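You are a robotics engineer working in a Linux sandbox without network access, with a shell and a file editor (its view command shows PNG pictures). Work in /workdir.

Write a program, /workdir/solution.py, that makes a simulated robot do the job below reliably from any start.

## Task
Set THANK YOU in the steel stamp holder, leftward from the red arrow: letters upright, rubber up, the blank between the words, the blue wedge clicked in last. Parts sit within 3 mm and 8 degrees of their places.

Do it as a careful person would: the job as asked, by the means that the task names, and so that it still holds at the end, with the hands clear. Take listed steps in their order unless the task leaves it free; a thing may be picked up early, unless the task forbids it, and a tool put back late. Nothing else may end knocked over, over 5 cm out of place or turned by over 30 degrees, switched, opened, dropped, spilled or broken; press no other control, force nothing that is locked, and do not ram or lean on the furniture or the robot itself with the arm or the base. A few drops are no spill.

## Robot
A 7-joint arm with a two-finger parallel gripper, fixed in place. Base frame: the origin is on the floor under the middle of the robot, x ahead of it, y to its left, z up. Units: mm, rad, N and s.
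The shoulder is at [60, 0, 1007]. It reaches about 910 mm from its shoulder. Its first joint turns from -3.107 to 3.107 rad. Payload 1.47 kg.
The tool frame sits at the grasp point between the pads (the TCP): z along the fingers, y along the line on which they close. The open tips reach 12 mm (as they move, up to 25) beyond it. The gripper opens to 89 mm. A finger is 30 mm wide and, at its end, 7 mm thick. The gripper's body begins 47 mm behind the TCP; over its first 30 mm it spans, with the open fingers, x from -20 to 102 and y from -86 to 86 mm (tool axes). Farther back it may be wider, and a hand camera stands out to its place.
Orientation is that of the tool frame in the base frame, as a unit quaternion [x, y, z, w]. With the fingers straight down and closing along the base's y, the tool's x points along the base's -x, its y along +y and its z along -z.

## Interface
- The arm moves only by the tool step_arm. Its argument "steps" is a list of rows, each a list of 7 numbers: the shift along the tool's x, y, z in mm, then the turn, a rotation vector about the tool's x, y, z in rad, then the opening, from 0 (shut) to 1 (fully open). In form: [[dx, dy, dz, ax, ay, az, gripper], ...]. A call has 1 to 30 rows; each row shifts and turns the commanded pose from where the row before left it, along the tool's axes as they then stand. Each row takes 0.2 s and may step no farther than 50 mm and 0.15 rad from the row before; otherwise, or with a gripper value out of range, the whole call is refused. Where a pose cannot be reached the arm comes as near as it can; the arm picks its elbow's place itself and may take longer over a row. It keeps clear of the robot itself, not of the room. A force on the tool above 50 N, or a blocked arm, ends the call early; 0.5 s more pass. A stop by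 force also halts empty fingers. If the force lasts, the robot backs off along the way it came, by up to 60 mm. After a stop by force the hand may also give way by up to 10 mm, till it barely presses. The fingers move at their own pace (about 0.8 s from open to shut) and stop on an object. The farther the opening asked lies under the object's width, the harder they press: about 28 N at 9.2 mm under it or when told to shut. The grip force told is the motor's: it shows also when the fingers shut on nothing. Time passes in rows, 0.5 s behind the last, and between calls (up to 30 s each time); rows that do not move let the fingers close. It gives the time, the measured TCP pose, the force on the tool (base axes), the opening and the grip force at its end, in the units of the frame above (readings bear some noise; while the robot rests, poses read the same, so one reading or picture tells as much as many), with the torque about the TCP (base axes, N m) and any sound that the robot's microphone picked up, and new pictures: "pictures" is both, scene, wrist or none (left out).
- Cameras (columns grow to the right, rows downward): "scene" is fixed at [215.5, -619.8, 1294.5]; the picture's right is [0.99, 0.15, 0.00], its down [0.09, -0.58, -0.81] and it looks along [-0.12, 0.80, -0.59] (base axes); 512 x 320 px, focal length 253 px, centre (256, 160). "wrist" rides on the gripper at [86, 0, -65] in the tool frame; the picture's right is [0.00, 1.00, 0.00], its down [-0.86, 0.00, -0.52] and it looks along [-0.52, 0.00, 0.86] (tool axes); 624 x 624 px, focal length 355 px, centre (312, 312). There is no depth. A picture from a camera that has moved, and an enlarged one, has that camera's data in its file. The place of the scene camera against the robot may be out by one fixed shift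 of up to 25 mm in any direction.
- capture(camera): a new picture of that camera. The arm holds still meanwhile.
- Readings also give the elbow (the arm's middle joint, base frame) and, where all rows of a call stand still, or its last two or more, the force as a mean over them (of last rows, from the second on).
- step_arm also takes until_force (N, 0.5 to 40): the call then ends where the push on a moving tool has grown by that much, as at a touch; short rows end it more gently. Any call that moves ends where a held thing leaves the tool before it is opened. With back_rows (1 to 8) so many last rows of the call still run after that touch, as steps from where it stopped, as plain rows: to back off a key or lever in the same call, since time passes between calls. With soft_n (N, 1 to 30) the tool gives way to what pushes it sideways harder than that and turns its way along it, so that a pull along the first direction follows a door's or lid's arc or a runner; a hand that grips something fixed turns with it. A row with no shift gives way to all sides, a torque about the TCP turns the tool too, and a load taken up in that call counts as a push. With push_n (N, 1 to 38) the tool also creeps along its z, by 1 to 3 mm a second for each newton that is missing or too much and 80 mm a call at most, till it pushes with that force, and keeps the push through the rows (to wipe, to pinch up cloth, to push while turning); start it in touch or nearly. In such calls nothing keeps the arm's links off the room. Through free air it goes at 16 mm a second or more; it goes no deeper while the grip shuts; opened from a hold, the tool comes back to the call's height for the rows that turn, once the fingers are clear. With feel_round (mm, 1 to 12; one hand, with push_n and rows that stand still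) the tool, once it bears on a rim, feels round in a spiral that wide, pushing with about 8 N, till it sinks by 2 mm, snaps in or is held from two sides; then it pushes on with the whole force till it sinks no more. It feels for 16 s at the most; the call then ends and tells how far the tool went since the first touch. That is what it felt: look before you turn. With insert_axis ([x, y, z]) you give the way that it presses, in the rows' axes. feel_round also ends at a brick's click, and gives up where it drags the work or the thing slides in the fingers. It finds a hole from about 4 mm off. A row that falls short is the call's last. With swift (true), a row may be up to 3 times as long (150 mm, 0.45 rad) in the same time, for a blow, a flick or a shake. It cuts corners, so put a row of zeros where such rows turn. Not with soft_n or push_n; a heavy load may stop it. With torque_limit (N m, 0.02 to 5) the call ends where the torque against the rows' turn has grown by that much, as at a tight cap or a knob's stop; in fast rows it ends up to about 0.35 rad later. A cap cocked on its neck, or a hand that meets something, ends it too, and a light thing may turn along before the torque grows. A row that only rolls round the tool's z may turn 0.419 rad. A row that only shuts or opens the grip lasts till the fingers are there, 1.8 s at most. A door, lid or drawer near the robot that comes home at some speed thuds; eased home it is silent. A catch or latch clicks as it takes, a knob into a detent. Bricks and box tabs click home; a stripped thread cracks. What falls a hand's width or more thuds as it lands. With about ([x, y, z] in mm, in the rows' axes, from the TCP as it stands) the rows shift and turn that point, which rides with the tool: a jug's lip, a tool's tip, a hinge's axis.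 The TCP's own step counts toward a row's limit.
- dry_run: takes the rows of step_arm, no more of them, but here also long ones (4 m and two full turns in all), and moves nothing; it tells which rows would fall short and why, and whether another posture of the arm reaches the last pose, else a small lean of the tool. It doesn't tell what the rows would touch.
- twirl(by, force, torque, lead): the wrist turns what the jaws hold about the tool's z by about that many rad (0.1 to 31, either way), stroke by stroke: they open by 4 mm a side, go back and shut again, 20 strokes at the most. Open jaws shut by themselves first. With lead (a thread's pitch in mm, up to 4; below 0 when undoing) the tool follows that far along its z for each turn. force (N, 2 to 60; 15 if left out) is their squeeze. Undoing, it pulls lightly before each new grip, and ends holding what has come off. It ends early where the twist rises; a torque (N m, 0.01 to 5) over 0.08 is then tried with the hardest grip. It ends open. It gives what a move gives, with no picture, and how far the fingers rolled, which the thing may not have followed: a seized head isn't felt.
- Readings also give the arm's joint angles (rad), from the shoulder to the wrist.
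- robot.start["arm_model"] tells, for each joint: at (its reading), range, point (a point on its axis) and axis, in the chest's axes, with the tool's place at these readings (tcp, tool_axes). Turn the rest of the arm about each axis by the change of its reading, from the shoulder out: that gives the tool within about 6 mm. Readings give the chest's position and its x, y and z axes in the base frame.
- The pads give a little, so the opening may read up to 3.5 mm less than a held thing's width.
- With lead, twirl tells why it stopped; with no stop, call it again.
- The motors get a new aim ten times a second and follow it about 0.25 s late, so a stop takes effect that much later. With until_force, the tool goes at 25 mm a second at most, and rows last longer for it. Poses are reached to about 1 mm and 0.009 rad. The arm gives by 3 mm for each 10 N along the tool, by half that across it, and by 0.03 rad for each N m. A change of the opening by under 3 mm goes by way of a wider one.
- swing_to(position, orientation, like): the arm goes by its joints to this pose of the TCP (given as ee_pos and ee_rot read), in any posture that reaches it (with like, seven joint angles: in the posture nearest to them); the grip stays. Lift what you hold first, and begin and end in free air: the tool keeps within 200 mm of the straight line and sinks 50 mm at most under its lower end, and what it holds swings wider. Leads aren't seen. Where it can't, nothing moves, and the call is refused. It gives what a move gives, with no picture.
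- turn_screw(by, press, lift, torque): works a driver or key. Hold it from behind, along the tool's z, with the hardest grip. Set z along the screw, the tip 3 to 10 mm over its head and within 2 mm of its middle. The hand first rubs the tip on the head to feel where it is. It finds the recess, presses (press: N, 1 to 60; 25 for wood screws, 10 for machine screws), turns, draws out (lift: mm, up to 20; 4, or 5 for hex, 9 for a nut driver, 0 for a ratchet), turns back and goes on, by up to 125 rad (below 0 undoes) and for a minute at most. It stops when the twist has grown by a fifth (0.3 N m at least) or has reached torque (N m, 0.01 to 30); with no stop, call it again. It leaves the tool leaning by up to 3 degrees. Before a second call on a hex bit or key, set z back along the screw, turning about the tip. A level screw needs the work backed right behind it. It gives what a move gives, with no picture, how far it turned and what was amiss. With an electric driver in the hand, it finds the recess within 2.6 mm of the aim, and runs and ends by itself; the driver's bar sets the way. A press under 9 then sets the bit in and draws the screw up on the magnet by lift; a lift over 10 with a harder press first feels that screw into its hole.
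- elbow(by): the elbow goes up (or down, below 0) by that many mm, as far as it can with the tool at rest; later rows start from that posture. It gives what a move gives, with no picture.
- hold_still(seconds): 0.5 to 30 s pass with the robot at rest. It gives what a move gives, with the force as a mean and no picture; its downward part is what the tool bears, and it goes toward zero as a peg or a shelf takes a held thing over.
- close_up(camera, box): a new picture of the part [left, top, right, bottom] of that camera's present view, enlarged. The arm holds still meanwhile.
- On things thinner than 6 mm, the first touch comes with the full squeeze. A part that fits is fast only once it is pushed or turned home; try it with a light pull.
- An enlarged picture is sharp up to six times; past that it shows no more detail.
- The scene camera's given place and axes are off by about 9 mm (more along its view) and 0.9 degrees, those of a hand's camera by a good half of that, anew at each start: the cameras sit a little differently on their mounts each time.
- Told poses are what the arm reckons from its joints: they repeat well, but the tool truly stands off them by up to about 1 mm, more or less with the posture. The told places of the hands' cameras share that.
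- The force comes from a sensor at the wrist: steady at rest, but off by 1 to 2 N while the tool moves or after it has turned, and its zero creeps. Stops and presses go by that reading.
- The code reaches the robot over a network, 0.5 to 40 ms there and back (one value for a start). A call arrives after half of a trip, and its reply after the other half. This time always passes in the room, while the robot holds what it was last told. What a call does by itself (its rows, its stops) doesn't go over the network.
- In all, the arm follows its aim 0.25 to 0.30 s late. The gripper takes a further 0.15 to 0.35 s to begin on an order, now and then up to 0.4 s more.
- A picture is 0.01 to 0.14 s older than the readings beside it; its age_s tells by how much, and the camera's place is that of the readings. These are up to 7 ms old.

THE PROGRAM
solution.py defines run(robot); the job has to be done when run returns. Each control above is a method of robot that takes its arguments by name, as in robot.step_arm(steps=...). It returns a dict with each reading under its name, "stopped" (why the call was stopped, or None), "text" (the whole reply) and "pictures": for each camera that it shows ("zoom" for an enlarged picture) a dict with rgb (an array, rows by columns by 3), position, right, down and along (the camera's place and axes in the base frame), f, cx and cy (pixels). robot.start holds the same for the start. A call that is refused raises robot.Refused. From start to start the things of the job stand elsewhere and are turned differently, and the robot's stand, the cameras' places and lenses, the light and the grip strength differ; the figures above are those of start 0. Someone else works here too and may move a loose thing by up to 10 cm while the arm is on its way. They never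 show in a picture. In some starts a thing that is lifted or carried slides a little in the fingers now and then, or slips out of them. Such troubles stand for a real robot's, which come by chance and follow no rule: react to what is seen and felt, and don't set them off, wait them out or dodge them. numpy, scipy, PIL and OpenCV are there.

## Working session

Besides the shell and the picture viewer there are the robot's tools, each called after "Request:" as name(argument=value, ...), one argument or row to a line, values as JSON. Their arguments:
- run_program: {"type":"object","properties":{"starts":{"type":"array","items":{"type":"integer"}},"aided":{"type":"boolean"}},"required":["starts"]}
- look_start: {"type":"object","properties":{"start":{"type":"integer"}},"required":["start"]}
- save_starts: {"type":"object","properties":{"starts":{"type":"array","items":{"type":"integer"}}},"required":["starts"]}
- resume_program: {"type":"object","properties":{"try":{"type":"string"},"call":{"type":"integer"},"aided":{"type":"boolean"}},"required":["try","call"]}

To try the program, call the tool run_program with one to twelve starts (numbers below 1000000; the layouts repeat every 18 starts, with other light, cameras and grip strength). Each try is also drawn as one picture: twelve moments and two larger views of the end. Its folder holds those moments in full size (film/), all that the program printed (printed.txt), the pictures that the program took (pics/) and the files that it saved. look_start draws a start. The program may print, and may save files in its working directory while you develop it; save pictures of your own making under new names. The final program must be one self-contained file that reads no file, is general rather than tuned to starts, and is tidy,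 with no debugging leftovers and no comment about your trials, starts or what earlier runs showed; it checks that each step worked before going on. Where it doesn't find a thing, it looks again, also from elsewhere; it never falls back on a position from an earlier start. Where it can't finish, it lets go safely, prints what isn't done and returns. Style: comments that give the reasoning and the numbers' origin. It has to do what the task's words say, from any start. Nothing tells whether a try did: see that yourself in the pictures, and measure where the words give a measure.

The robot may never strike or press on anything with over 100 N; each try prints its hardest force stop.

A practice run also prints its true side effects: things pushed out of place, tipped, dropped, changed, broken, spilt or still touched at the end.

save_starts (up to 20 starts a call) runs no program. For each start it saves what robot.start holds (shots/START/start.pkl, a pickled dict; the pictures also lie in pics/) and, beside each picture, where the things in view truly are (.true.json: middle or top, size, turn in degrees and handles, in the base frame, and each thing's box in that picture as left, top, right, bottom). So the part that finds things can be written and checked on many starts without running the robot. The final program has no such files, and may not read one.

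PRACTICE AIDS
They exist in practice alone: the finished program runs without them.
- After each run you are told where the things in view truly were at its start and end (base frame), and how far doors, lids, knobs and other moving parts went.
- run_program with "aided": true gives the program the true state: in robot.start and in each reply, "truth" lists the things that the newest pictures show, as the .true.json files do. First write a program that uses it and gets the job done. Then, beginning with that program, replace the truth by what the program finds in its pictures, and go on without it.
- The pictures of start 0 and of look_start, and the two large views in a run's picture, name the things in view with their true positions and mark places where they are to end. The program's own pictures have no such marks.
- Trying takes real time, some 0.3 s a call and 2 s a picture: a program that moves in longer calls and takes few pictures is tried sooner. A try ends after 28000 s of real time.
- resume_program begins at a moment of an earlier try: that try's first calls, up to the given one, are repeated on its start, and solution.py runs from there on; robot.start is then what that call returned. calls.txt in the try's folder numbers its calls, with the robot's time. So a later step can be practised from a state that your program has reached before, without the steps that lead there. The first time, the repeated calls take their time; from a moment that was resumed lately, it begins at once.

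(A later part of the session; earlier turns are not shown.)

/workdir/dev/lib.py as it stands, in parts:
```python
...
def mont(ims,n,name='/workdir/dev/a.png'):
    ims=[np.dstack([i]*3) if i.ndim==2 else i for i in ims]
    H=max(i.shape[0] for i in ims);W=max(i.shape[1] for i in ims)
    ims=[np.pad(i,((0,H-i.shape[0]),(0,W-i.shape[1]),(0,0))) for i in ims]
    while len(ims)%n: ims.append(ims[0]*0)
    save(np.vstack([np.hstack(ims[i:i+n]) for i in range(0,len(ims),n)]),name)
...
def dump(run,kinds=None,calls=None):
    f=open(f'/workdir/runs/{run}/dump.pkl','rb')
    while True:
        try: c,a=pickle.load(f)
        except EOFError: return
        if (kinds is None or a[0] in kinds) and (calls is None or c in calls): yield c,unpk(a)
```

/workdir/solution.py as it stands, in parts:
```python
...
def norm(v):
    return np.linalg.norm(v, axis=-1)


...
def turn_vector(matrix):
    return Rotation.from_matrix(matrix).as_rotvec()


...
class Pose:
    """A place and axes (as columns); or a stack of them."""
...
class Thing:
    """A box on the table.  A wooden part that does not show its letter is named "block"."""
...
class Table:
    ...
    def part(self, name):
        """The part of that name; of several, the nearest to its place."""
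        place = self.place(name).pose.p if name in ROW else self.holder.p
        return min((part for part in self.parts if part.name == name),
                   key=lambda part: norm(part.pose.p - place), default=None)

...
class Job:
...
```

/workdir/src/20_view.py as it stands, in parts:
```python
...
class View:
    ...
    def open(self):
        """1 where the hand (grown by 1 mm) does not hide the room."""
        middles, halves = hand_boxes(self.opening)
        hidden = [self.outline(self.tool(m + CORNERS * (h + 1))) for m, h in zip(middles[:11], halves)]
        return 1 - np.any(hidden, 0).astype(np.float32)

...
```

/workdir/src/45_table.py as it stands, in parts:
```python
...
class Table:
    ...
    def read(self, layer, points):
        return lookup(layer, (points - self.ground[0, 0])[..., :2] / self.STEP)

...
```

```bash
cd /workdir && cat src/70_job.py dev/debug.py dev/log.sh
```

```text
def above(tool, height):
    """The pose raised by this much, and drawn in toward the robot if it would leave its reach."""
    inward = -level(bearing(tool.p - SHOULDER))
    poses = [tool.shifted(height * UP + by * inward) for by in (0, 20, 40)]
    return next((pose for pose in poses if in_reach(pose)), poses[0])


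# ---------------------------------------------------------------------------------- the job
CARRY = 62.0            # a carried part's foot clears the tallest thing about, a wedge on the holder
LOOK_RADIUS = 58.0      # what one pair of close-ups covers: all that an upright hand could touch


class Job:
    def __init__(self, robot):
        self.arm = Arm(robot)
        self.table = None
        self.held = None            # the part in the hand, with its pose in the tool frame
        self.just_seen = None       # the middle of the latest close-ups, while nothing was touched
        self.surveys = 0
        self.failures = 0           # setbacks since a move was last brought to its end

    # ------------------------------------------------------------------------------ looking
    def look_out(self, places, z):
        """Wide pictures straight down from those places (distance, azimuth) that the arm gets to."""
        for out, azimuth in places:
            with suppress(Setback):
                # This pitch keeps the fingers out of the picture's far half.
                self.arm.fly(aimed(np.r_[(SHOULDER + out * level(azimuth))[:2], z], azimuth, 0.62))
                yield self.arm.picture()

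    def find_holder(self):
        """Search all round for the label, at the height at which the hand began, and calibrate on it."""
        ahead, z = bearing(self.arm.tool.p - SHOULDER), self.arm.tool.p[2]
        for view in self.look_out(grid([470, 580, 420], ahead + np.array([0, 0.5, -0.5, 1, -1, 1.5, -1.5])), z + 120):
            rough = find_label(view, z - np.arange(170, 470, 10.0))
            holder = rough and self.calibrate_on(rough)
            if holder:
                return holder
        raise GiveUp("the holder was not found")

    def calibrate_on(self, holder):
        """Look at the label from many sides; None if the pictures disagree, as when it was moved."""
        azimuth = bearing(holder.p - SHOULDER)
        across = azimuth + wrap(2 * (bearing(holder.R[:, 1]) - azimuth)) / 2
        sightings = []
        for aside, pitch, slant in ((0, 0.45, 0.05), (0, 0, 0.4), (1.57, 0, 0.38), (1.57, 0.6, -0.25),
                                    (-1.2, 0.65, -0.3), (-1.57, 0, 0.38), (-1.57, -0.3, 0.65)):
            eye = holder([0, LABEL_Y, RIM]) + 270 * (np.cos(slant) * UP + np.sin(slant) * level(across + aside))
            tool = aimed(eye, across + aside, pitch)
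            if not in_reach(tool):
                continue
            with suppress(Setback):
                self.arm.fly(tool)
                view = self.arm.close_up(holder(grid([-115, 115], [LABEL_Y - 25, LABEL_Y + 25], [RIM])))
                seen = find_label(view, holder.p[2] + np.arange(-30, 31, 6.0))
                marks = label_marks(view, seen) if seen else []
                if len(marks) > 4:
                    sightings.append((view, marks))
        if len(sightings) < 4:
            return None
        mount, holder, error = calibrate(sightings, holder)
        DEBUG("CAL", len(sightings), mount.p, turn_vector(mount.R) * 1000, holder(HOLDER_MIDDLE), error)
        if error > 0.8:
            return None
        # Most of what lies beside the holder is bare table, which gives the camera's colour cast.
        beside = holder(grid(np.arange(-100, 101, 5), [-70, -50, 35, 50], [0]))
        colours = np.vstack([view.sample(view.rgb, beside) for view, _ in sightings])
        colours = colours[colours.min(1) > 30]
        self.arm.mount, self.arm.white = mount, np.median(colours / colours[:, 1:2], 0)
        return holder

    def sight_holder(self, view):
        """Update the holder's pose from the picture, wherever it is in it; tells whether it was seen."""
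        pose = refit_holder(view, self.table.holder)
        if not pose:
            rough = find_label(view, [self.table.z])
            if rough:
                middle = view.point(view.pixels(rough([0, LABEL_Y, RIM])), self.table.z + RIM)
                rough = rough.shifted(middle - rough([0, LABEL_Y, RIM]))
                pose = refit_holder(view, rough) or rough
        if pose:
            self.table.follow_holder(pose)
        return bool(pose)

    def survey(self):
        """Map the table afresh, each time from other places, and look closely at what is new on it."""
        table, out, aside = self.table, (480, 560, 440)[self.surveys % 3], (0, 0.2)[self.surveys % 2]
        self.surveys += 1
        azimuth = bearing(table.holder.p - SHOULDER) + aside
        views = list(self.look_out(grid([out], azimuth + np.linspace(0.9, -1.1, 5)), table.z + 440))
        if len(views) < 3:
            raise Setback("the table cannot be overlooked")
        for view in sorted(views, key=lambda view: norm(view.eye.p - table.holder.p)):
            if self.sight_holder(view):
                break
        spots = table.chart(views)
        if self.surveys > 1:        # parts in the slot merge on the map
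            spots = [table.place(name).pose.p * [1, 1, 0] + table.z * UP for name in ("A", "O")] + spots
        DEBUG("MAP", table, views, spots)
        for _ in range(20):
            # Once all is found, only what might be in the hand's way is still worth a look.
            wanted = [part for part in table.parts if part.name in ROW + ["block"] and not table.is_set(part.name)]
            lost = sum(not table.part(name) for name in ROW) - sum(part.name == "block" for part in wanted)
            spots = [p for p in spots if lost > 0 or any(part.gap(p) < 130 for part in wanted)]
            if not spots:
                break
            group = np.array([p for p in spots if norm(p - spots[0]) < 80])
            centre = (group.min(0) + group.max(0) + spots[0]) / 3
            with suppress(Setback):
                self.inspect(centre)
            spots = [p for p in spots[1:] if norm(p - centre) > LOOK_RADIUS - 8]

    def inspect(self, point):
        """Replace what is known around the point by what two close-ups, 170 mm apart, show there."""
        arm, table = self.arm, self.table
        centre = np.r_[point[:2], table.z]
        azimuth, out = bearing(centre - SHOULDER), norm((centre - SHOULDER)[:2])
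        # Away from the holder and the rack the hand stays above bottles and the like.
        height = np.interp(min(fixture.gap(centre) for fixture in table.fixtures), [130, 230], [290, 430])
        middle = np.r_[(SHOULDER + np.clip(out - 50, 350, 720) * level(azimuth))[:2], table.z + height]
        eyes = [middle + side * 85 * level(azimuth + np.pi / 2) for side in (1, -1)]
        ring = centre + np.array([(LOOK_RADIUS + 18) * level(a) + z * UP for a, z in grid(np.arange(12) * np.pi / 6, [0, 38])])
        views = []
        for eye in sorted(eyes, key=lambda eye: norm(eye - arm.tool.p)):
            arm.fly(above(aimed(eye, azimuth, np.interp(out, [330, 500, 850], [0.1, 0.33, 0.6])), 0))
            views.append(arm.close_up(ring))
        # Parts in the slot are measured against the label in the same pictures.
        holders = [pose for pose in (refit_holder(view, table.holder) for view in views) if pose]
        if holders:
            table.follow_holder(Pose(np.mean([pose.p for pose in holders], 0), holders[0].R))
        found = find_parts(views, centre, LOOK_RADIUS, table)
        DEBUG("PAIR", views, centre, found, table)
        single = {part.name for part in found} & set(STAMPS)
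        table.parts = found + [old for old in table.parts if norm((old.pose.p - centre)[:2]) > LOOK_RADIUS - 8
                               and old.name not in single and all(new.gap(old.pose.p) > 2 for new in found)]
        self.just_seen = centre
        if holders: DEBUG("ROW", len(holders), [(p.name, table.place(p.name).pose.inverse(p.pose.p)[:2].round(1)) for p in table.parts if p.name in ROW and table.fixtures[0].gap(p.pose.p) < 0])

    def look_in_hand(self):
        arm = self.arm
        part = replace(self.held, pose=arm.tool @ self.held.pose)
        view = arm.close_up(part.corners(9))
        pose = refit_held(view, part)
        DEBUG("HAND", view, replace(part, pose=pose or part.pose), pose and [(pose.p - part.pose.p) @ arm.tool.R, np.degrees(turn_vector(pose.R @ part.pose.R.T) @ arm.tool.R)[1]], arm.opening)
        if not pose:
            raise Setback(f"{part.name} is not seen in the hand")
        self.held = replace(part, pose=arm.tool.inverse @ pose)

    # ------------------------------------------------------------------------------ handling
    def take(self, move):
        arm, part = self.arm, move.part
        self.just_seen = None
        arm.fly(above(move.tool, 130))
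        arm.grip = move.opening / FULL_OPENING
        arm.move(move.tool.shifted(55 * UP))

        # A last look, as the part may have been moved meanwhile.
        view = arm.close_up(part.corners(12))
        nearer = [other for other in self.table.parts
                  if norm(other.pose.p - view.eye.p) < norm(part.pose.p - view.eye.p)]
        cover = max(cover for _, cover in self.table.supports(part.pose.p))
        judge = BoxJudge(view, part.name, part.pose.p, unhidden(view, nearer, part.pose.p), cover)
        pose, _ = settle(judge, part.pose, [1.5, 1.5, 0], [0, 0, 0.05])
        DEBUG("GLANCE", view, replace(part, pose=pose), (pose.p - part.pose.p) @ arm.tool.R, np.degrees(turn_vector(pose.R @ part.pose.R.T)), judge.fill(pose), arm.opening)
        if judge.fill(pose) < 0.55 or norm(pose.p - part.pose.p) > 5:
            raise Setback(f"{part.name} is not where it was")

        # This look is from half as far as the pair from above, and from the very posture of the grasp.
        tool = move.tool.shifted(0.75 * (pose.p - part.pose.p))
        if arm.feel(tool, 5, stride=4):
            raise Setback(f"the hand met something on its way down to {part.name}")
        arm.set_opening(0)
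        if abs(arm.opening - move.width) > 3.5:
            arm.set_opening(move.opening)
            raise Setback(f"the fingers did not shut on {part.name} as they should")
        grip = arm.tool.inverse @ part.pose.shifted(tool.p - move.tool.p)
        self.held = replace(part, pose=Pose(grip.p * [1, 0, 1], move.tool.R.T @ part.pose.R))
        if arm.feel(tool.shifted(15 * UP), 7, stride=3):
            self.release()
            raise Setback(f"{part.name} did not come up freely")
        self.table.parts.remove(part)
        arm.move(tool.shifted(CARRY * UP), stride=20)

    def carry(self, goal):
        """Move the held part there, level; a leaning hand turns by way of the upright."""
        arm = self.arm
        route = [goal]
        if max(lean_of(arm.aim), lean_of(goal)) > 0.3:
            middle = (arm.aim.p + goal.p) / 2 + 15 * UP
            heading = bearing(middle - SHOULDER) + (twist_of(arm.aim) + twist_of(goal)) / 2
            route.insert(0, above(Pose(middle, hand_axes(heading)), 0))
        if arm.can_pass(route):
            for pose in route:
                arm.move(pose, stride=30)
        else:
            arm.move(above(arm.aim, 70))
            arm.fly(above(goal, 70))
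            arm.move(goal)
        if arm.opening < 8:
            raise Setback(f"{self.held.name} has slipped out of the hand")

    def release(self):
        self.held = None
        self.arm.set_opening(self.arm.opening + 10)

    def withdraw(self):
        """Rise straight out from among the parts, then on to where the arm may swing, and open."""
        arm = self.arm
        low = self.table.z + 110 - arm.tool.p[2]
        if low > 0:
            arm.move(arm.aim.shifted(low * UP), stride=12)
        arm.grip = 1.0
        arm.move(above(arm.aim, max(self.table.z + 180 - arm.tool.p[2], 0)))

    def set_down(self, wished=None):
        """Stand the held part on bare table: as wished if the grip allows, else as upright as it does."""
        arm, table = self.arm, self.table

        def end():
            goals = [pose for patch in table.free_patches(table.obstacles()) for pose in resting_poses(self.held, patch)]
            goals.sort(key=lambda pose: norm(turn_vector(pose.R @ self.held.pose.R.T @ arm.tool.R.T)) / 4
                       + norm(pose.p - arm.tool.p) / 1000 - uprightness(self.held, pose))
            for goal in filter(None, [wished, *goals]):
                tool = goal @ self.held.pose.inverse
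                if (in_reach(tool) and lean_of(tool) < 1.2 and abs(tool.R[2, 1]) < 0.1
                        and clearance(tool[None], arm.opening, arm.opening + 10, table.obstacles(), table.z) > -1):
                    return tool
            raise GiveUp(f"there is no room to set {self.held.name} down")

        self.carry(end().shifted(CARRY * UP))
        with suppress(Setback):     # it has to go down in any case
            self.look_in_hand()
        tool = end()
        if norm((tool.p - arm.tool.p)[:2]) > 10 or norm(turn_vector(tool.R.T @ arm.tool.R)) > 0.2:
            self.carry(tool.shifted(CARRY * UP))
        if not arm.feel(tool.shifted(6 * UP), 4, stride=4):
            arm.feel(tool.shifted(-5 * UP), 2.5, stride=0.6)
        part = replace(self.held, pose=arm.tool @ self.held.pose)
        DEBUG("DOWN", arm.tool.p - tool.p)
        self.release()
        table.parts.append(part)
        self.withdraw()
        self.inspect(part.pose.p)

    def line_up(self, move):
        """Look at the label and the held part from one pose, so that the camera's errors cancel.

        Returns the tool's pose that has the part at its place.
        """
        arm, table, name = self.arm, self.table, move.part.name
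        way_round = table.place(name).pose.inverse @ move.goal

        def home():
            return table.place(name).pose @ way_round @ self.held.pose.inverse

        for _ in range(2):
            # From 165 mm the picture has 125 mm of label beside the part; these stretches hold enough marks.
            x = np.clip(table.holder.inverse(table.place(name).pose.p)[0], -35, 30)
            tool = home()
            ray = tool.R @ EYE_AXES @ [0, -0.34, 0.94]
            self.carry(Pose(table.holder([x, LABEL_Y - 6, RIM]) - 165 * ray - tool.R @ EYE, tool.R))
            pose = refit_holder(arm.close_up(table.holder(grid([x - 70, x + 70], [-34, -12], [RIM]))), table.holder)
            if pose:
                DEBUG("LABEL", table.holder.inverse(pose.p), np.degrees(bearing(pose.R[:, 0])))
                table.follow_holder(pose)
                self.look_in_hand()
                return home()
            azimuth = bearing(table.holder.p - SHOULDER)
            self.carry(aimed(table.holder.p + 300 * UP + 30 * level(azimuth), azimuth, 0.2))
            if not self.sight_holder(arm.picture()):
                break
        raise Setback("the holder is not where it was")

    def insert(self, move):
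        arm, table, name = self.arm, self.table, move.part.name
        home = self.line_up(move)
        room = clearance(home[None], move.width, move.width + 10, row_obstacles(name, table), table.z)
        DEBUG("ROOM", room)
        if room <= 0 or lean_of(home) > 0.5:
            raise Setback(f"{name} sits too badly in the hand to go into the slot")

        def at(along, across, up):
            return home.shifted(table.holder.R @ [along, across, up])

        # The part comes down 4 mm short of its neighbour; the wedge then goes to the middle of its gap.
        depth, along = RIM - SLOT_FLOOR, -4.0
        arm.move(at(along, 0, 46), stride=20)
        if arm.feel(at(along, 0, depth + 7), 4, stride=3):
            raise Setback(f"{name} met something above the slot")
        if name == "wedge":
            along = (END_PLAY + table.offset("U")[0]) / 2
        # At 8 N a letter's chamfer leads it in from 1 mm off.  The wedge has only the slot's play, and
        # is taken a little farther from the end wall each time.
        for count, across in enumerate((0, -0.7, 0.7, -1.3, 1.3, -0.35, 0.35, -1, 1, 0, -1.8, 1.8, -2.5, 2.5)):
            arm.move(at(along + 0.12 * count, across, depth + 4), stride=2)
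            arm.feel(at(along + 0.12 * count, across, -7), 8, stride=0.8)
            DEBUG("ENTER", across, (arm.tool.p - home.p) @ table.holder.R, int(np.sign(arm.tool.R[:, 1] @ table.holder.R[:, 1])))
            if arm.latched or arm.tool.p[2] - home.p[2] < depth - 5:
                break
        else:
            raise Setback(f"{name} did not find the slot")
        if name == "wedge":
            self.press_wedge()
        else:
            self.push_to_row(home, 2.5 if name == "U" else 1.2)
        table.parts.append(replace(self.held, pose=arm.tool @ self.held.pose))
        self.release()
        self.withdraw()
        self.inspect(table.place(ROW[np.clip(ROW.index(name) - 1, 1, 7)]).pose.p)

    def push_to_row(self, home, beyond):
        """Lift the part off the slot's floor and push it to the row, by little more than it should need.

        The holder stands loose and slides at about 4 N.
        """
        arm, ahead = self.arm, self.table.holder.R[:, 0]
        arm.move(arm.aim.shifted(1.5 * UP))
        for force in (3, 4.5):      # the sensor's drift or the slot's wall may end the first push early
            arm.feel(arm.aim.shifted(((home.p - arm.aim.p) @ ahead + beyond) * ahead), force, stride=0.5)
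            DEBUG("SLIDE", (arm.tool.p - home.p) @ self.table.holder.R, arm.reply["stopped"] is not None)
            if (home.p - arm.tool.p) @ ahead < 0.8:
                break

    def press_wedge(self):
        """It clicks in at under 8 N as a rule; the fingers hold it against some 25."""
        for force in (14, 22):
            if not self.arm.latched:
                self.arm.feel(self.arm.aim.shifted(-12 * UP), force, stride=0.8)
                DEBUG("PRESS", force, self.arm.tool.p)
        if not self.arm.latched:
            raise Setback("the wedge did not click")

    def free_hand(self):
        """After a setback: set down what is still held, and get clear."""
        arm = self.arm
        if self.held and arm.opening > 8:
            foot = replace(self.held, pose=arm.tool @ self.held.pose).corners()[:, 2].min()
            arm.move(arm.aim.shifted(max(self.table.z + CARRY - foot, 0) * UP), stride=10)
            self.set_down()
        else:
            self.held = None
            self.withdraw()

    # ------------------------------------------------------------------------------ the whole
    def undone(self):
        return [name for name in ROW
                if not (self.table and self.table.is_set(name)) or name == "wedge" and not self.arm.latched]

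    def step(self):
        """One move that brings the first part that is not yet set nearer to its place."""
        table, name = self.table, self.undone()[0]
        part = table.part(name) or table.part("block")
        if not part:
            raise Setback(f"{name} is not found")
        if self.just_seen is None or norm((part.pose.p - self.just_seen)[:2]) > 12:
            self.inspect(part.pose.p)
            return
        # A move that has failed twice gives way to the next best.
        moves = list(itertools.islice(next_transfers(part, table), 1 + self.failures // 2))
        if not moves:
            raise Setback(f"there is no way to get hold of {name}")
        move = moves[self.failures // 2 % len(moves)]
        DEBUG("MOVE", move.part.name, move.final, move.width, move.opening, np.degrees(np.arcsin(move.tool.R[2, 0])), (move.tool.inverse @ move.part.pose).p, move.goal.p)
        self.take(move)
        if move.final:
            self.insert(move)
        else:
            self.set_down(move.goal)
        self.failures = 0
        if self.undone() in ([], ["wedge"]):
            self.inspect(table.place("A").pose.p)       # the row's first half has been out of sight for a while

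    def work(self):
        self.table = Table(self.find_holder())
        upset = True
        # A smooth job takes 20 to 30 steps and one survey.
        for _ in range(120):
            try:
                if upset:
                    self.free_hand()
                    self.survey()
                    upset = False
                if not self.undone():
                    return
                self.step()
            except Setback as setback:
                print(f"Looking again: {setback}.")
                upset = True
                self.failures += 1
                if self.failures > 7:
                    break
        raise GiveUp("too many steps failed")


def run(robot):
    job = Job(robot)
    try:
        job.work()
        print("THANK YOU is set and the wedge has clicked in.")
    except (GiveUp, Setback, robot.Refused) as reason:
        if job.table:
            with suppress(GiveUp, Setback, robot.Refused):
                job.free_hand()
        print(f"Not finished: {reason}.  Not set: {', '.join(job.undone())}.")


import pickle, time, builtins, traceback
np.set_printoptions(precision=2,suppress=True,linewidth=200,legacy='1.25')
_S=dict(f=None,n=0,calls=0,dump=[],truth={})
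def _draw(v,things):
    im=np.ascontiguousarray(v.rgb.astype(np.uint8))
    for t in things:
        px=v.pixels(t.corners())
        for i,j in itertools.combinations(range(8),2):
            if (CORNERS[i]!=CORNERS[j]).sum()==1: cv2.line(im,tuple((px[i]*16).astype(int).tolist()),tuple((px[j]*16).astype(int).tolist()),(0,255,0) if CORNERS[i,2]+CORNERS[j,2]==2 else (0,255,255),1,cv2.LINE_AA,4)
        cv2.putText(im,t.name,tuple(px.max(0).astype(int).tolist()),0,.5,(255,255,0))
    return im
def _pk(x):
    if isinstance(x,View): return ('View',dict(rgb=cv2.imencode('.png',x.rgb.astype(np.uint8))[1],f=x.f,cx=x.middle[0]+.5,cy=x.middle[1]+.5,position=x.told.p,right=x.told.R[:,0],down=x.told.R[:,1],along=x.told.R[:,2]),_pk(x.tool),x.opening,_pk(x.told.inverse@x.eye),x.white)
    if isinstance(x,Pose): return ('Pose',x.p,x.R)
    if isinstance(x,Thing): return ('Thing',x.name,_pk(x.pose))
    if isinstance(x,Table): return ('Table',_pk(x.holder),_pk(x.rack),_pk(x.parts))
    if isinstance(x,list): return [_pk(y) for y in x]
    return x
def _sh(x):
    if isinstance(x,(View,Table)): return ''
    if isinstance(x,Thing): return f'{x.name}{x.pose.p.round(1)}y{np.degrees(bearing(x.pose.R[:,0])):.0f}u{x.pose.R[2,2]:.2f}'
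    if isinstance(x,(list,tuple)): return ' '.join(_sh(y) for y in x)
    if isinstance(x,float): return f'{x:.2f}'
    return str(x)
def DEBUG(*a):
    if not _S['f']: _S['f']=open('dbg.txt','w'); _S['d']=open('dump.pkl','wb')
    if a[0] in('PAIR','HAND','GLANCE','MAP','LABELV'):
        pickle.dump((_S['calls'],_pk(list(a))),_S['d']); _S['d'].flush()
        if a[0]=='MAP': a=('MAP',len(a[3]))
    builtins.print(f"[{_S['calls']}]",_sh(a),file=_S['f'],flush=True)
def print(*a):
    builtins.print(*a); DEBUG('PRINT',*a); _S.setdefault('p',[]).append(a)
    if _S['p'][-3:]==[a]*3: raise GiveUp('DEV: same setback thrice')
class Spy:
    def __init__(s,r): s.r=r; s.start=r.start if 'wrist' in r.start['pictures'] else {**r.start,'pictures':r.capture(camera='wrist')['pictures']}; s.Refused=r.Refused
    def __getattr__(s,n):
        def f(**k):
            _S['calls']+=1
            try: o=getattr(s.r,n)(**k)
            except s.Refused as e: DEBUG('REFUSED',n,str(e)[:150]); raise
            if o.get('stopped') and 'until_force' not in k: DEBUG('STOP',n,o['stopped'])
            elif o.get('stopped') and 'push' not in o['stopped'] and 'force' not in o['stopped']: DEBUG('STOP',n,o['stopped'])
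            for l in o['text'].splitlines():
                if l.startswith('heard') or 'out of reach' in l or 'fall short' in l: DEBUG('TEXT',n,l[:200])
            for t in o.get('truth',[]):
                if 'block' in t['name'] or 'wedge' in t['name'] or 'stamp' in t['name']:
                    k=(t['centre'],t['yaw'],t['tilt'])
                    if _S['truth'].get(t['name'])!=k: DEBUG('   true',t['name'],k)
                    _S['truth'][t['name']]=k
            return o
        return f
_run=run
def run(robot):
    t=time.process_time()
    try: _run(Spy(robot))
    except Exception: DEBUG(traceback.format_exc()); raise
    finally: DEBUG('CPU',time.process_time()-t)
#!/bin/bash
# compact log of a run
grep -v "true\|\] letter\|fits\|\] blank \[\|\] wedge \[\|\] print\|\] ends\|\] rack" /workdir/runs/$1/dbg.txt | sed 's/  */ /g; s/u1.00//g; s/\[ /[/g' | cut -c1-${2:-170}
```

```bash
cd /workdir && bash dev/log.sh 018_start6 150 | tail -50; grep "true blue" runs/018_start6/dbg.txt | awk '{print $1,$5,$6,$7,$8,$9}' | tr '\n' ';'
```

```text
[16] CAL 7 [-1.57 6.53 13.97] [5.63 3.86 -2.02] [487.86 417.15 767.5 ] 0.29
[27] MAP 33
[31] PAIR [805.4 124.68 758.5 ] wedge[816.5 127.3 765.5]y139u0.00 
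[35] PAIR [510.07 404.68 758.5 ] N[509.6 402. 781.5]y-45 A[522.4 389.3 781.5]y-45 H[535. 376.4 781.5]y135 Y[471.7 440.5 781.5]y-45 T[548.1 364. 781.5]
[39] PAIR [467.4 448.68 758.5 ] O[458.7 453.8 781.5]y134 Y[471.6 440.7 781.5]y-46 U[445.7 466.7 781.5]y-45 K[497.1 415.2 781.5]y-45 blank[484.5 427.3 
[43] PAIR [816.5 127.25 758.5 ] wedge[816.4 126.6 765.5]y139u0.00 
[43] MOVE wedge False 22.00 34.00 56.00 [-10.34 0. 25.54] [271.4 500.68 776.5 ]
[46] GLANCE wedge[815.8 127.2 765.5]y138u0.00 [-0.49 -0.06 -0.72] [0. -0. -0.22] 1.00 33.60
[53] STOP step_arm stopped in row 12: the held thing left the tool; the commanded pose is now the measured one
[53] PRINT Looking again: a move fell short (stopped in row 12: the held thing left the tool; the commanded pose is now the measured one).
[65] MAP 38
[69] PAIR [522.61 389.48 758.5 ] N[509.8 402. 781.5]y-45 A[522.5 389.2 781.5]y-45 H[535.2 376.4 781.5]y135 T[548.3 363.9 781.5]y-45 K[497.4 415. 781.5
[73] PAIR [459.06 453.21 758.5 ] O[459. 453.7 781.5]y134 K[497.4 415.1 781.5]y-45 U[445.9 466.7 781.5]y-46 Y[471.8 440.7 781.5]y-45 blank[484.8 427.3 
[77] PAIR [379.4 508.68 758.5 ] wedge[378.5 508.4 765.5]y90u0.00 
[77] MOVE wedge False 22.00 34.00 50.00 [-9.48 0. 25.97] [411.4 340.68 776.5 ]
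[80] GLANCE wedge[378.6 507.1 765.5]y90u0.00 [-0.87 0.12 -1.04] [-0. 0. -0.27] 1.00 34.30
[88] HAND wedge[410.9 340.1 838.2]y-60u-1.00 [0.49 -0.41 0.68] -0.09 22.00
[90] DOWN [-0.75 0.3 0.1 ]
[97] PAIR [410.63 340.94 758.5 ] wedge[411.5 342.2 776.5]y119 
[101] PAIR [522.87 389.43 758.5 ] A[522.5 389.5 781.5]y-45 N[509.7 402.3 781.5]y135 H[535.1 376.7 781.5]y135 T[548.3 364.3 781.5]y-45 K[497.3 415.3 78
[105] PAIR [411.53 342.24 758.5 ] wedge[411.2 342.1 776.5]y119 
[105] MOVE wedge True 22.00 34.00 0.00 [-11. 0. 24.2] [433.24 479.4 782.5 ]
[108] GLANCE wedge[410.9 341.6 776.5]y120 [-0.35 -0.54 -0. ] [0. 0. 0.62] 1.00 33.60
[115] LABEL [0.11 0.53 0. ] -45.07
[116] HAND wedge[492. 380.3 848.9]y135 [-0.12 0.22 0.14] -1.06 22.00
[116] ROOM [4.24]
[120] ENTER 0 [0.6 0.36 14.47] 1
[122] TEXT step_arm heard: snap
[122] ENTER -0.70 [1.16 -0.63 2.47] 1
[129] PAIR [459.63 453.59 758.5 ] O[459.1 453.5 781.5]y134 U[446. 466.5 781.5]y-45 K[497.5 415. 781.5]y-45 Y[471.9 440.5 781.5]y-45 wedge[433.6 478.8 
[133] PAIR [522.98 389.24 758.5 ] N[510.4 401.5 781.5]y135 A[523.2 388.7 781.5]y-45 H[535.8 375.9 781.5]y-45 T[548.9 363.5 781.5]y-45 K[498. 414.5 781
[133] PRINT THANK YOU is set and the wedge has clicked in.
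[133] CPU 45.14
[1] 816.00 128.00 767.00 35.00 90;[48] 816.00 127.00 767.00 173.00 90;[49] 816.00 128.00 782.00 -66.00 90;[50] 816.00 128.00 829.00 94.00 90;[51] 816.00 128.00 829.00 95.00 90;[52] 527.00 326.00 842.00 20.00 146;[53] 378.00 508.00 767.00 -134.00 90;[82] 378.00 508.00 767.00 21.00 90;[83] 379.00 508.00 783.00 -37.00 90;[84] 378.00 507.00 830.00 -9.00 90;[85] 378.00 507.00 830.00 -7.00 90;[86] 392.00 420.00 843.00 -74.00 40;[87] 411.00 342.00 839.00 -60.00 0;[89] 412.00 342.00 784.00 -60.00 0;[90] 411.00 343.00 778.00 -60.00 0;[111] 411.00 343.00 794.00 -60.00 0;[112] 411.00 343.00 840.00 -60.00 0;[114] 491.00 381.00 851.00 -44.00 0;[116] 492.00 381.00 851.00 -44.00 0;[117] 430.00 483.00 827.00 -45.00 2;[118] 430.00 483.00 801.00 -45.00 2;[119] 433.00 480.00 797.00 -45.00 2;[120] 434.00 480.00 796.00 -45.00 2;[121] 433.00 478.00 797.00 -45.00 2;[122] 433.00 479.00 784.00 -45.00 0;
```

```bash
cd /workdir && bash dev/log.sh 017_start0 120 | tail -22; tail -45 runs/017_start0/calls.txt | cut -c1-100 | head -20
```

```text
[336] PAIR [381.71 389.32 759.99] A[382. 389.8 783. ]y-45 N[369.2 402.5 783. ]y135 H[394.6 377. 783. ]y135 T[407.5 364.4
[340] PAIR [640.79 59.16 759.99] wedge[640.7 59.3 778. ]y12 
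[340] MOVE wedge True 22.00 34.00 0.00 [-11. 0. 24.2] [292.63 479.68 783.99]
[343] GLANCE wedge[639.3 59.4 778. ]y13 [-1.34 -0.38 -0. ] [0. 0. 0.51] 1.00 33.90
[350] LABEL [-0.09 -0.18 0. ] -45.22
[351] HAND wedge[351.5 379.7 849.7]y135 [-0.56 0.22 -0.18] -1.26 22.00
[351] ROOM [4.53]
[355] ENTER 0 [1.54 0.06 12.07] -0.40 0.00 0.60 
[357] ENTER 0.80 [0.9 0.41 12.27] 0.00 0.20 0.70 
[359] TEXT step_arm heard: snap
[359] ENTER -0.80 [0.34 -0.59 0.17] -0.70 0.70 0.10 heard: snap
[360] PRESS 10 [284.9 486.2 809.3] -0.10 1.40 -0.10 heard: snap
[361] PULL [284.9 486.2 809.3] -0.10 1.10 -0.30 heard: snap
[362] PULL [284.7 485.7 809.3] 0.10 3.10 -2.00 heard: snap
[363] PULL [284.7 485.6 809.3] -1.00 1.80 -4.00 heard: snap
[364] TEXT step_arm heard: pop
[364] PRESS [285.1 485.4 809.5] -0.20 0.00 -0.20 heard: snap heard: pop
[365] TEXT step_arm heard: snap
[371] PAIR [318.36 453.51 759.99] O[317.8 452.7 783. ]y134 U[305.3 465.8 783. ]y-45 K[356. 414.5 783. ]y-45 Y[330.5 440.
[375] PAIR [381.6 388.96 759.99] A[381.9 389.5 783. ]y-45 H[394.5 376.7 783. ]y-45 N[369. 402.1 783. ]y-45 T[407.4 364.1
[375] PRINT THANK YOU is set and the wedge has clicked in.
[375] CPU 83.52
331 529.1 s swing_to
332 529.1 s close_up
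333 534.4 s swing_to
334 534.4 s close_up
335 536.3 s swing_to
336 536.4 s close_up
337 543.0 s swing_to
338 543.0 s close_up
339 544.6 s swing_to
340 544.6 s close_up
341 547.7 s swing_to
342 549.5 s step_arm
343 549.5 s close_up
344 553.0 s step_arm
345 554.5 s step_arm
346 556.0 s step_arm
347 557.4 s step_arm
348 557.4 s dry_run
349 561.8 s step_arm
350 561.8 s close_up
```

```bash
cd /workdir && cat > dev/flip.py <<'EOF'

_tw=Thing.twins
def _twins(self):
    if self.name=='wedge': return [Pose(self.pose.p,self.pose.R*s) for s in [(1,1,1),(-1,-1,1)]]
    return _tw(self)
Thing.twins=_twins
def uprightness(part,pose=None):
    up=(pose or part.pose).R[2,2]
    return round(abs(up) if part.name=='blank' else up)
_ins=Job.inspect
def _inspect(self,point):
    old=self.table.part('wedge')
    _ins(self,point)
    new=self.table.part('wedge')
    if new is not None and new is not old:
        tw=_tw(new)
        pose=min(tw,key=lambda q:q.R[2,2]) if old is None else min(tw,key=lambda q:norm(turn_vector(q.R.T@old.pose.R)))
        self.table.parts=[replace(p,pose=pose) if p is new else p for p in self.table.parts]
Job.inspect=_inspect
EOF
cat src/*.py dev/flip.py dev/debug.py > solution.py
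```

```text
(no output)
```

Request:
resume_program(
  try="017_start0",
  call=336,
  aided=true,
)

```text
start 0: the program ran to its end; ended at 904 s after 232 calls; force stops 0; side effects: none; picture: runs/019_start0/film.png
truly, at the start (base frame, mm): letter t block middle [514.0, 37.0, 777.0], turned 134.0 degrees; letter h block middle [594.0, -19.0, 777.0], turned -66.0 degrees; letter a block middle [452.0, 71.0, 777.0], turned 176.0 degrees; letter n block middle [581.0, 33.0, 777.0], turned 76.0 degrees; letter k block middle [599.0, 238.0, 785.0], turned -45.0 degrees; blank stamp block middle [282.0, 323.0, 776.0], turned 116.0 degrees; letter y block middle [310.0, 241.0, 777.0], turned 154.0 degrees; letter o block middle [497.0, 340.0, 785.0], turned -45.0 degrees; letter u block middle [417.0, 121.0, 777.0], turned -79.0 degrees; blue wedge middle [640.0, 59.0, 778.0], turned -167.0 degrees; letter f block middle [410.0, 252.0, 785.0], turned -45.0 degrees
truly, at the end (base frame, mm): letter t block middle [407.0, 364.0, 783.0], turned -45.0 degrees; letter h block middle [394.0, 377.0, 783.0], turned -45.0 degrees; letter a block middle [381.0, 390.0, 783.0], turned -45.0 degrees; letter n block middle [368.0, 402.0, 783.0], turned 135.0 degrees; blue wedge middle [230.0, 381.0, 778.0], turned -29.0 degrees; letter f block middle [410.0, 252.0, 785.0], turned -45.0 degrees; steel stamp holder middle [346.0, 417.0, 769.0], turned -45.0 degrees; letter e block middle [521.0, 228.0, 785.0], turned -45.0 degrees; letter stamp rack middle [521.0, 228.0, 767.0], turned -45.0 degrees; letter l block middle [531.0, 306.0, 785.0], turned -45.0 degrees
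truly, parts that move: inner tile bottom flap turns from 180 (shut) to 0 (open) degrees: 12.1 at the start, 12.1 to 12.1 on the way, 12.1 at the end; inner tile left flap turns from 180 (shut) to 0 (open) degrees: 16.1 at the start, 16.1 to 16.1 on the way, 16.1 at the end; outer tile bottom flap turns from 180 (shut) to 0 (open) degrees: 10.1 at the start, 10.1 to 10.1 on the way, 10.1 at the end
Looking again: the wedge did not click.
Looking again: the wedge did not click.
Looking again: the wedge did not click.
Not finished: DEV: same setback thrice.  Not set: wedge.
```

```bash
cd /workdir && bash dev/log.sh 019_start0 120 | grep -v PAIR | head -60; grep "true blue" runs/019_start0/dbg.txt | awk '{print $1,$5,$6,$7,$8,$9}' | sed 's/\.00//g' | tr '\n' ';'
```

```text
[16] CAL 6 [-0.41 1.1 -2.59] [2.13 6.83 -2.31] [346.74 417.42 769. ] 0.16
[27] MAP 92
[47] MOVE wedge False 14.00 26.00 62.00 [-6.29 -0. 28.55] [130.27 500.96 771. ]
[50] GLANCE wedge[640.8 59.3 778. ]y13u-1.00 [-0.06 0.17 -0.11] [0. 0. 0.5] 0.99 25.90
[58] HAND wedge[131. 500.9 831.7]y0u0.01 [0.53 0.18 0.67] -0.30 14.00
[60] DOWN [0.6 0.31 0.37]
[75] MOVE wedge False 14.00 26.00 62.00 [-10.64 -0. 24.63] [130.27 500.96 778. ]
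[78] GLANCE wedge[130.6 501.1 771. ]y-0u0.00 [-0.25 -0. -0.47] [-0. 0. 0.14] 0.97 26.90
[86] HAND wedge[130.3 501.6 839.8]y-0 [0.47 0.28 0.68] -0.43 14.00
[88] DOWN [0.31 0.11 0.08]
[103] MOVE wedge True 22.00 34.00 0.00 [-11. 0. 24.2] [291.77 479.22 784. ]
[106] GLANCE wedge[129.9 500.5 778. ]y-5 [0.66 -0.15 0. ] [0. 0. -5.74] 0.97 33.60
[113] LABEL [-0.21 -0.16 0. ] -44.89
[114] HAND wedge[349.6 380.1 849.7]y-45 [-0.48 -0.03 0.01] 1.33 22.00
[114] ROOM [4.63]
[118] ENTER 0 [1.26 0.21 0.35] 1
[119] PRESS 14 [284.5 486.7 808.6]
[120] PRESS 22 [284.4 486.9 808.6]
[120] PRINT Looking again: the wedge did not click.
[124] HAND wedge[190.5 560.4 838.6]y-60 [-0.06 0.11 0.53] 0.54 22.00
[126] DOWN [-0.45 -0.17 -0.17]
[143] MAP 120
[151] MOVE wedge True 22.00 34.00 0.00 [-11. 0. 24.2] [291.65 479.27 784. ]
[154] GLANCE wedge[190. 560.4 778. ]y-68 [0.42 -0.38 0. ] [0. 0. -8.62] 0.95 33.90
[161] LABEL [0.22 0.08 0. ] -44.88
[162] HAND wedge[350. 380.3 851.1]y-45 [-0.14 0.2 0.34] 1.23 22.00
[162] ROOM [4.26]
[166] ENTER 0 [1.26 -0.26 11.3 ] 1
[168] ENTER -0.70 [1.61 -0.33 -0.3 ] 1
[169] PRESS 14 [285.1 485.9 808.1]
[170] PRESS 22 [285.3 485.8 808.1]
[170] PRINT Looking again: the wedge did not click.
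[174] HAND wedge[170.2 480.8 839.4]y-30 [-0.1 0.04 0.4 ] 0.80 22.00
[176] DOWN [0.47 -0.07 -0.54]
[193] MAP 96
[201] MOVE wedge True 22.00 34.00 0.00 [-11. 0. 24.2] [292.05 478.88 784. ]
[204] GLANCE wedge[170.5 480.9 778. ]y-38 [-0.46 -0.06 0. ] [0. 0. -6.21] 0.96 33.60
[211] LABEL [-0.48 -0.11 0. ] -44.76
[212] HAND wedge[352. 378.3 850.6]y135 [-0.8 -0.2 -0.11] 1.37 22.00
[212] ROOM [4.76]
[216] ENTER 0 [1.83 0.27 0.59] 1
[217] PRESS 14 [283.9 487.1 808.7]
[218] PRESS 22 [283.8 487.3 808.6]
[218] PRINT Looking again: the wedge did not click.
[222] HAND wedge[230.8 380. 839.1]y150 [-0.07 0.11 0.47] 0.42 22.00
[224] DOWN [-0.56 0.3 0.02]
[231] PRINT Not finished: DEV: same setback thrice. Not set: wedge.
[231] CPU 46.90
[1] 640 59 778 -167 0;[52] 640 60 778 -167 0;[53] 640 60 793 -167 0;[54] 640 60 840 -167 0;[56] 389 272 843 -177 62;[57] 131 501 831 -180 90;[58] 131 501 832 -180 90;[59] 131 501 777 180 90;[60] 131 501 771 180 90;[81] 131 501 786 180 90;[82] 131 501 832 180 90;[84] 132 493 845 -180 152;[85] 130 501 839 180 180;[87] 131 501 784 180 179;[88] 131 501 778 180 179;[108] 131 500 778 -179 180;[109] 131 500 793 -179 180;[110] 131 500 840 -180 180;[112] 350 380 850 135 180;[115] 290 481 830 135 179;[116] 290 482 803 135 179;[117] 294 478 801 135 179;[118] 293 478 784 135 179;[120] 293 479 784 135 179;[121] 293 478 840 135 179;[123] 191 561 839 120 179;[125] 191 561 785 120 178;[126] 190 561 778 120 178;[127] 191 561 778 120 180;[156] 190 561 778 121 180;[157] 190 561 794 121 180;[158] 190 561 840 121 180;[160] 350 380 851 135 180;[163] 289 482 830 135 179;[164] 289 482 803 135 179;[165] 292 479 800 135 179;[166] 292 478 796 135 179;[167] 292 478 801 135 179;[168] 293 478 784 135 179;[171] 292 478 840 135 179;[173] 170 481 840 150 179;[175] 169 481 785 150 178;[176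] 170 481 778 150 178;[206] 171 481 778 149 180;[207] 171 481 793 150 180;[208] 169 481 840 150 180;[210] 352 378 851 -44 180;[212] 352 378 850 -44 180;[213] 288 481 829 -44 178;[214] 289 481 802 -44 178;[215] 293 477 800 -44 178;[216] 293 478 784 -44 179;[219] 293 478 839 -44 179;[221] 231 380 839 -29 178;[223] 230 381 784 -29 178;[224] 230 381 778 -29 178;[225] 230 381 778 -29 180;
```

```bash
cd /workdir && cat dev/show.py; python3 dev/show.py 019_start0 GLANCE,HAND 400 4 50-162
```

```text
exec(open('/workdir/dev/lib.py').read())
run,kinds,size,n=sys.argv[1],sys.argv[2].split(','),int(sys.argv[3]),int(sys.argv[4]); calls=set()
for a in sys.argv[5:]:
    calls|=set(range(*map(int,a.split('-')))) if '-' in a else {int(a)}
ims=[]
for c,a in dump(run,kinds,calls or None):
    if a[0]=='PAIR': new=[draw(v,a[3]) for v in a[1]]
    elif a[0]=='MAP':
        t=a[1]; P=t.parts; t.chart(a[2]); t.spots=a[3]; t.parts=P; new=[np.ascontiguousarray(tablemap(t,a[2]))]
    else: new=[draw(a[1],[a[2]] if isinstance(a[2],Thing) else [])]
    for im in new:
        cv2.putText(im,f'{a[0]} {c}',(5,25),0,.8,(255,255,0),2); ims.append(cv2.resize(im,(size,size),interpolation=cv2.INTER_AREA))
mont(ims,n)
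```

View /workdir/dev/a.png

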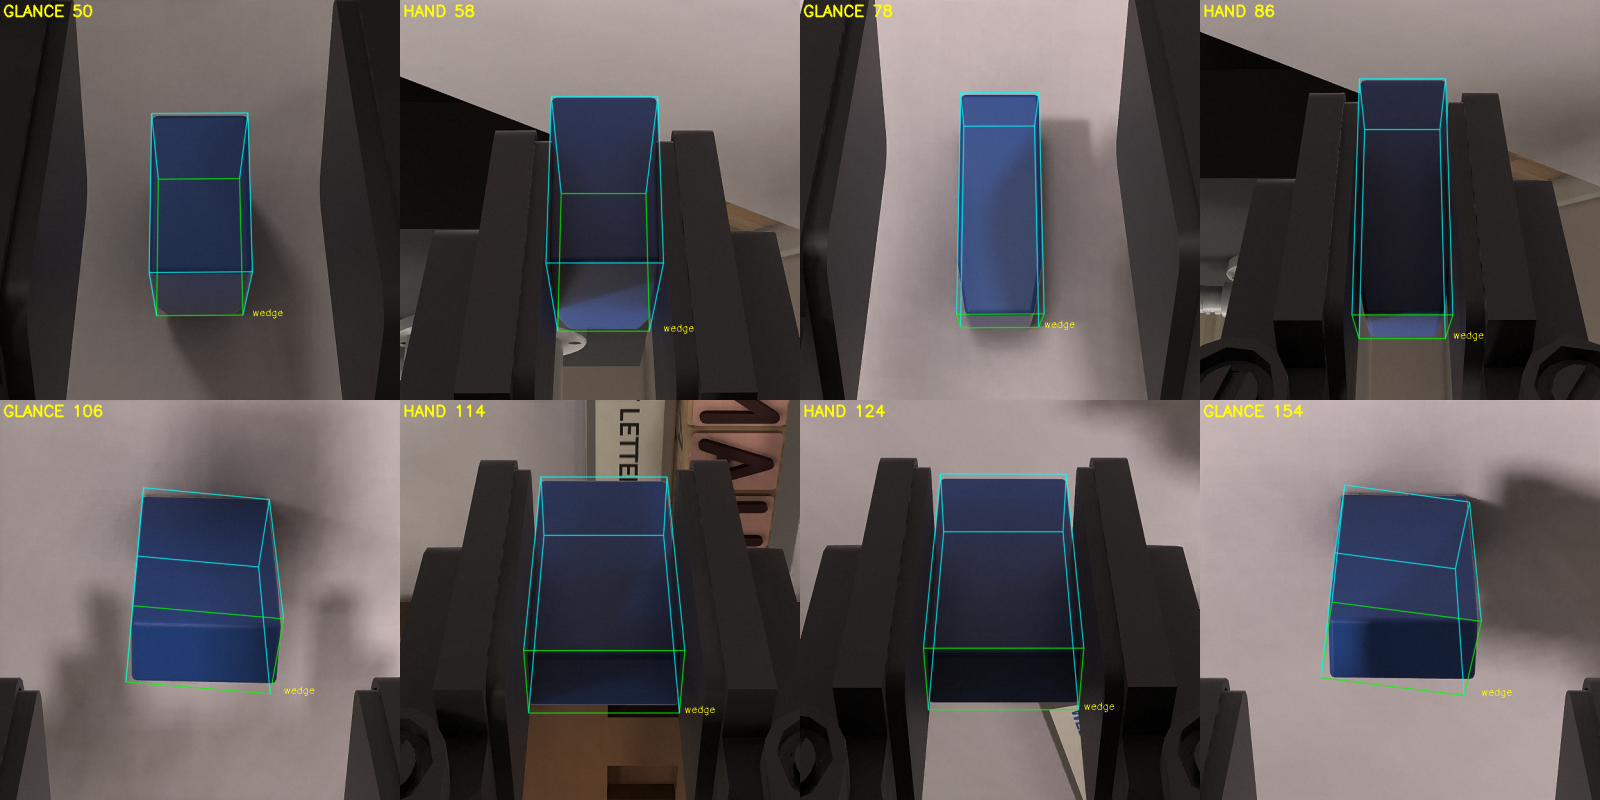

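```bash
cd /workdir && cat dev/lib.py | head -60; cat > dev/t16.py <<'EOF'
exec(open('/workdir/dev/lib.py').read())
ims=[]
for c,a in dump('019_start0',['GLANCE','HAND'],{78,86,106}):
    v,t=a[1],a[2]
    im=np.clip((v.rgb/255)**0.6*300,0,255).astype(np.uint8)
    ims.append(cv2.resize(im,(600,600)))
mont(ims,3)
EOF
python3 dev/t16.py
```

```text
import pickle,glob,time,sys
import numpy as np
np.set_printoptions(precision=2,suppress=True,linewidth=170)
for f in sorted(glob.glob('/workdir/src/*.py')): exec(compile(open(f).read(),f,'exec'))
from PIL import Image
I=Pose(np.zeros(3),np.eye(3))
def load(run):
    return pickle.load(open(f'/workdir/runs/{run}/log.pkl','rb'))
def mk(l,mount=I,white=None): return View(l['pic'],Pose(l['p'],l['R']),l['opening'],mount,white)
def save(a,name='/workdir/dev/a.png'): Image.fromarray(np.clip(a,0,255).astype(np.uint8)).save(name)
def mont(ims,n,name='/workdir/dev/a.png'):
    ims=[np.dstack([i]*3) if i.ndim==2 else i for i in ims]
    H=max(i.shape[0] for i in ims);W=max(i.shape[1] for i in ims)
    ims=[np.pad(i,((0,H-i.shape[0]),(0,W-i.shape[1]),(0,0))) for i in ims]
    while len(ims)%n: ims.append(ims[0]*0)
    save(np.vstack([np.hstack(ims[i:i+n]) for i in range(0,len(ims),n)]),name)
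RUNS=['009_start7','009_start3','011_start6','011_start8']
import os
def setup(run):
    d=load(run); f=f'/tmp/cal_{run}.pkl'
    if not os.path.exists(f):
        S=[]
        for l in d['log']:
            if l['tag']=='calib':
                v=mk(l); r=find_label(v,760+np.arange(-30,31,6.))
                if r: S.append((v,label_marks(v,r))); holder=r
        mount,holder,err=calibrate(S,holder)
        ring=holder(grid(np.arange(-100,101,5),[-55,-45,35,45],[0]))
        c=np.vstack([v.sample(v.rgb,ring) for v,m in S]); c=c[c.min(1)>20]
        white=np.median(c/c[:,1:2],0)
        pickle.dump((mount.p,mount.R,holder.p,holder.R,white),open(f,'wb'))
    a,b,c,e,white=pickle.load(open(f,'rb'))
    return d,Pose(a,b),Pose(c,e),white
def short(n): return n.split()[1].upper() if n.startswith('letter') and 'block' in n else 'blank' if 'blank' in n else 'wedge' if 'wedge' in n else None
np.set_printoptions(legacy='1.25')
def DEBUG(*a): print('    ',*a)
def draw(v,things,im=None):
    im=np.ascontiguousarray(v.rgb.astype(np.uint8)) if im is None else im
    for t in things:
        px=v.pixels(t.corners())
        for i,j in itertools.combinations(range(8),2):
            if (CORNERS[i]!=CORNERS[j]).sum()==1: cv2.line(im,tuple((px[i]*16).astype(int)),tuple((px[j]*16).astype(int)),(0,255,0) if CORNERS[i,2]+CORNERS[j,2]==2 else (0,255,255),1,cv2.LINE_AA,4)
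        cv2.putText(im,t.name,tuple(px.max(0).astype(int)),0,.5,(255,255,0))
    return im
def tablemap(t,views):
    im=np.zeros(t.ground.shape,np.float32); best=np.full(im.shape[:2],1e9)
    for v in views:
        dist=np.where(v.sample(v.open,t.ground)>.99,norm(t.ground-v.eye.p),1e9); m=dist<best; im[m]=v.sample(v.rgb,t.ground)[m]; best=np.minimum(best,dist)
    im[t.room>0,1]+=20; im[t.room>35,1]+=40; im=np.ascontiguousarray(im.clip(0,255).astype(np.uint8))
    px=lambda p:tuple(np.round((p-t.ground[0,0])[:2]/t.STEP).astype(int).tolist())
    for p in t.spots: cv2.circle(im,px(p),9,(255,255,0))
    for p in t.free_patches(t.fixtures+t.parts): cv2.circle(im,px(p),5,(0,0,255),-1)
    for f in t.fixtures+t.parts: cv2.polylines(im,[cv2.convexHull(np.array([px(c) for c in f.corners()]))],True,(0,255,255))
    return im[::-1]
def unpk(x):
    if isinstance(x,list): return [unpk(y) for y in x]
    if isinstance(x,tuple) and x and isinstance(x[0],str):
        if x[0]=='Pose': return Pose(x[1],x[2])
        if x[0]=='Thing': return Thing(x[1],unpk(x[2]))
        if x[0]=='View': return View(dict(x[1],rgb=cv2.imdecode(x[1]['rgb'],1)),unpk(x[2]),x[3],unpk(x[4]),x[5])
```

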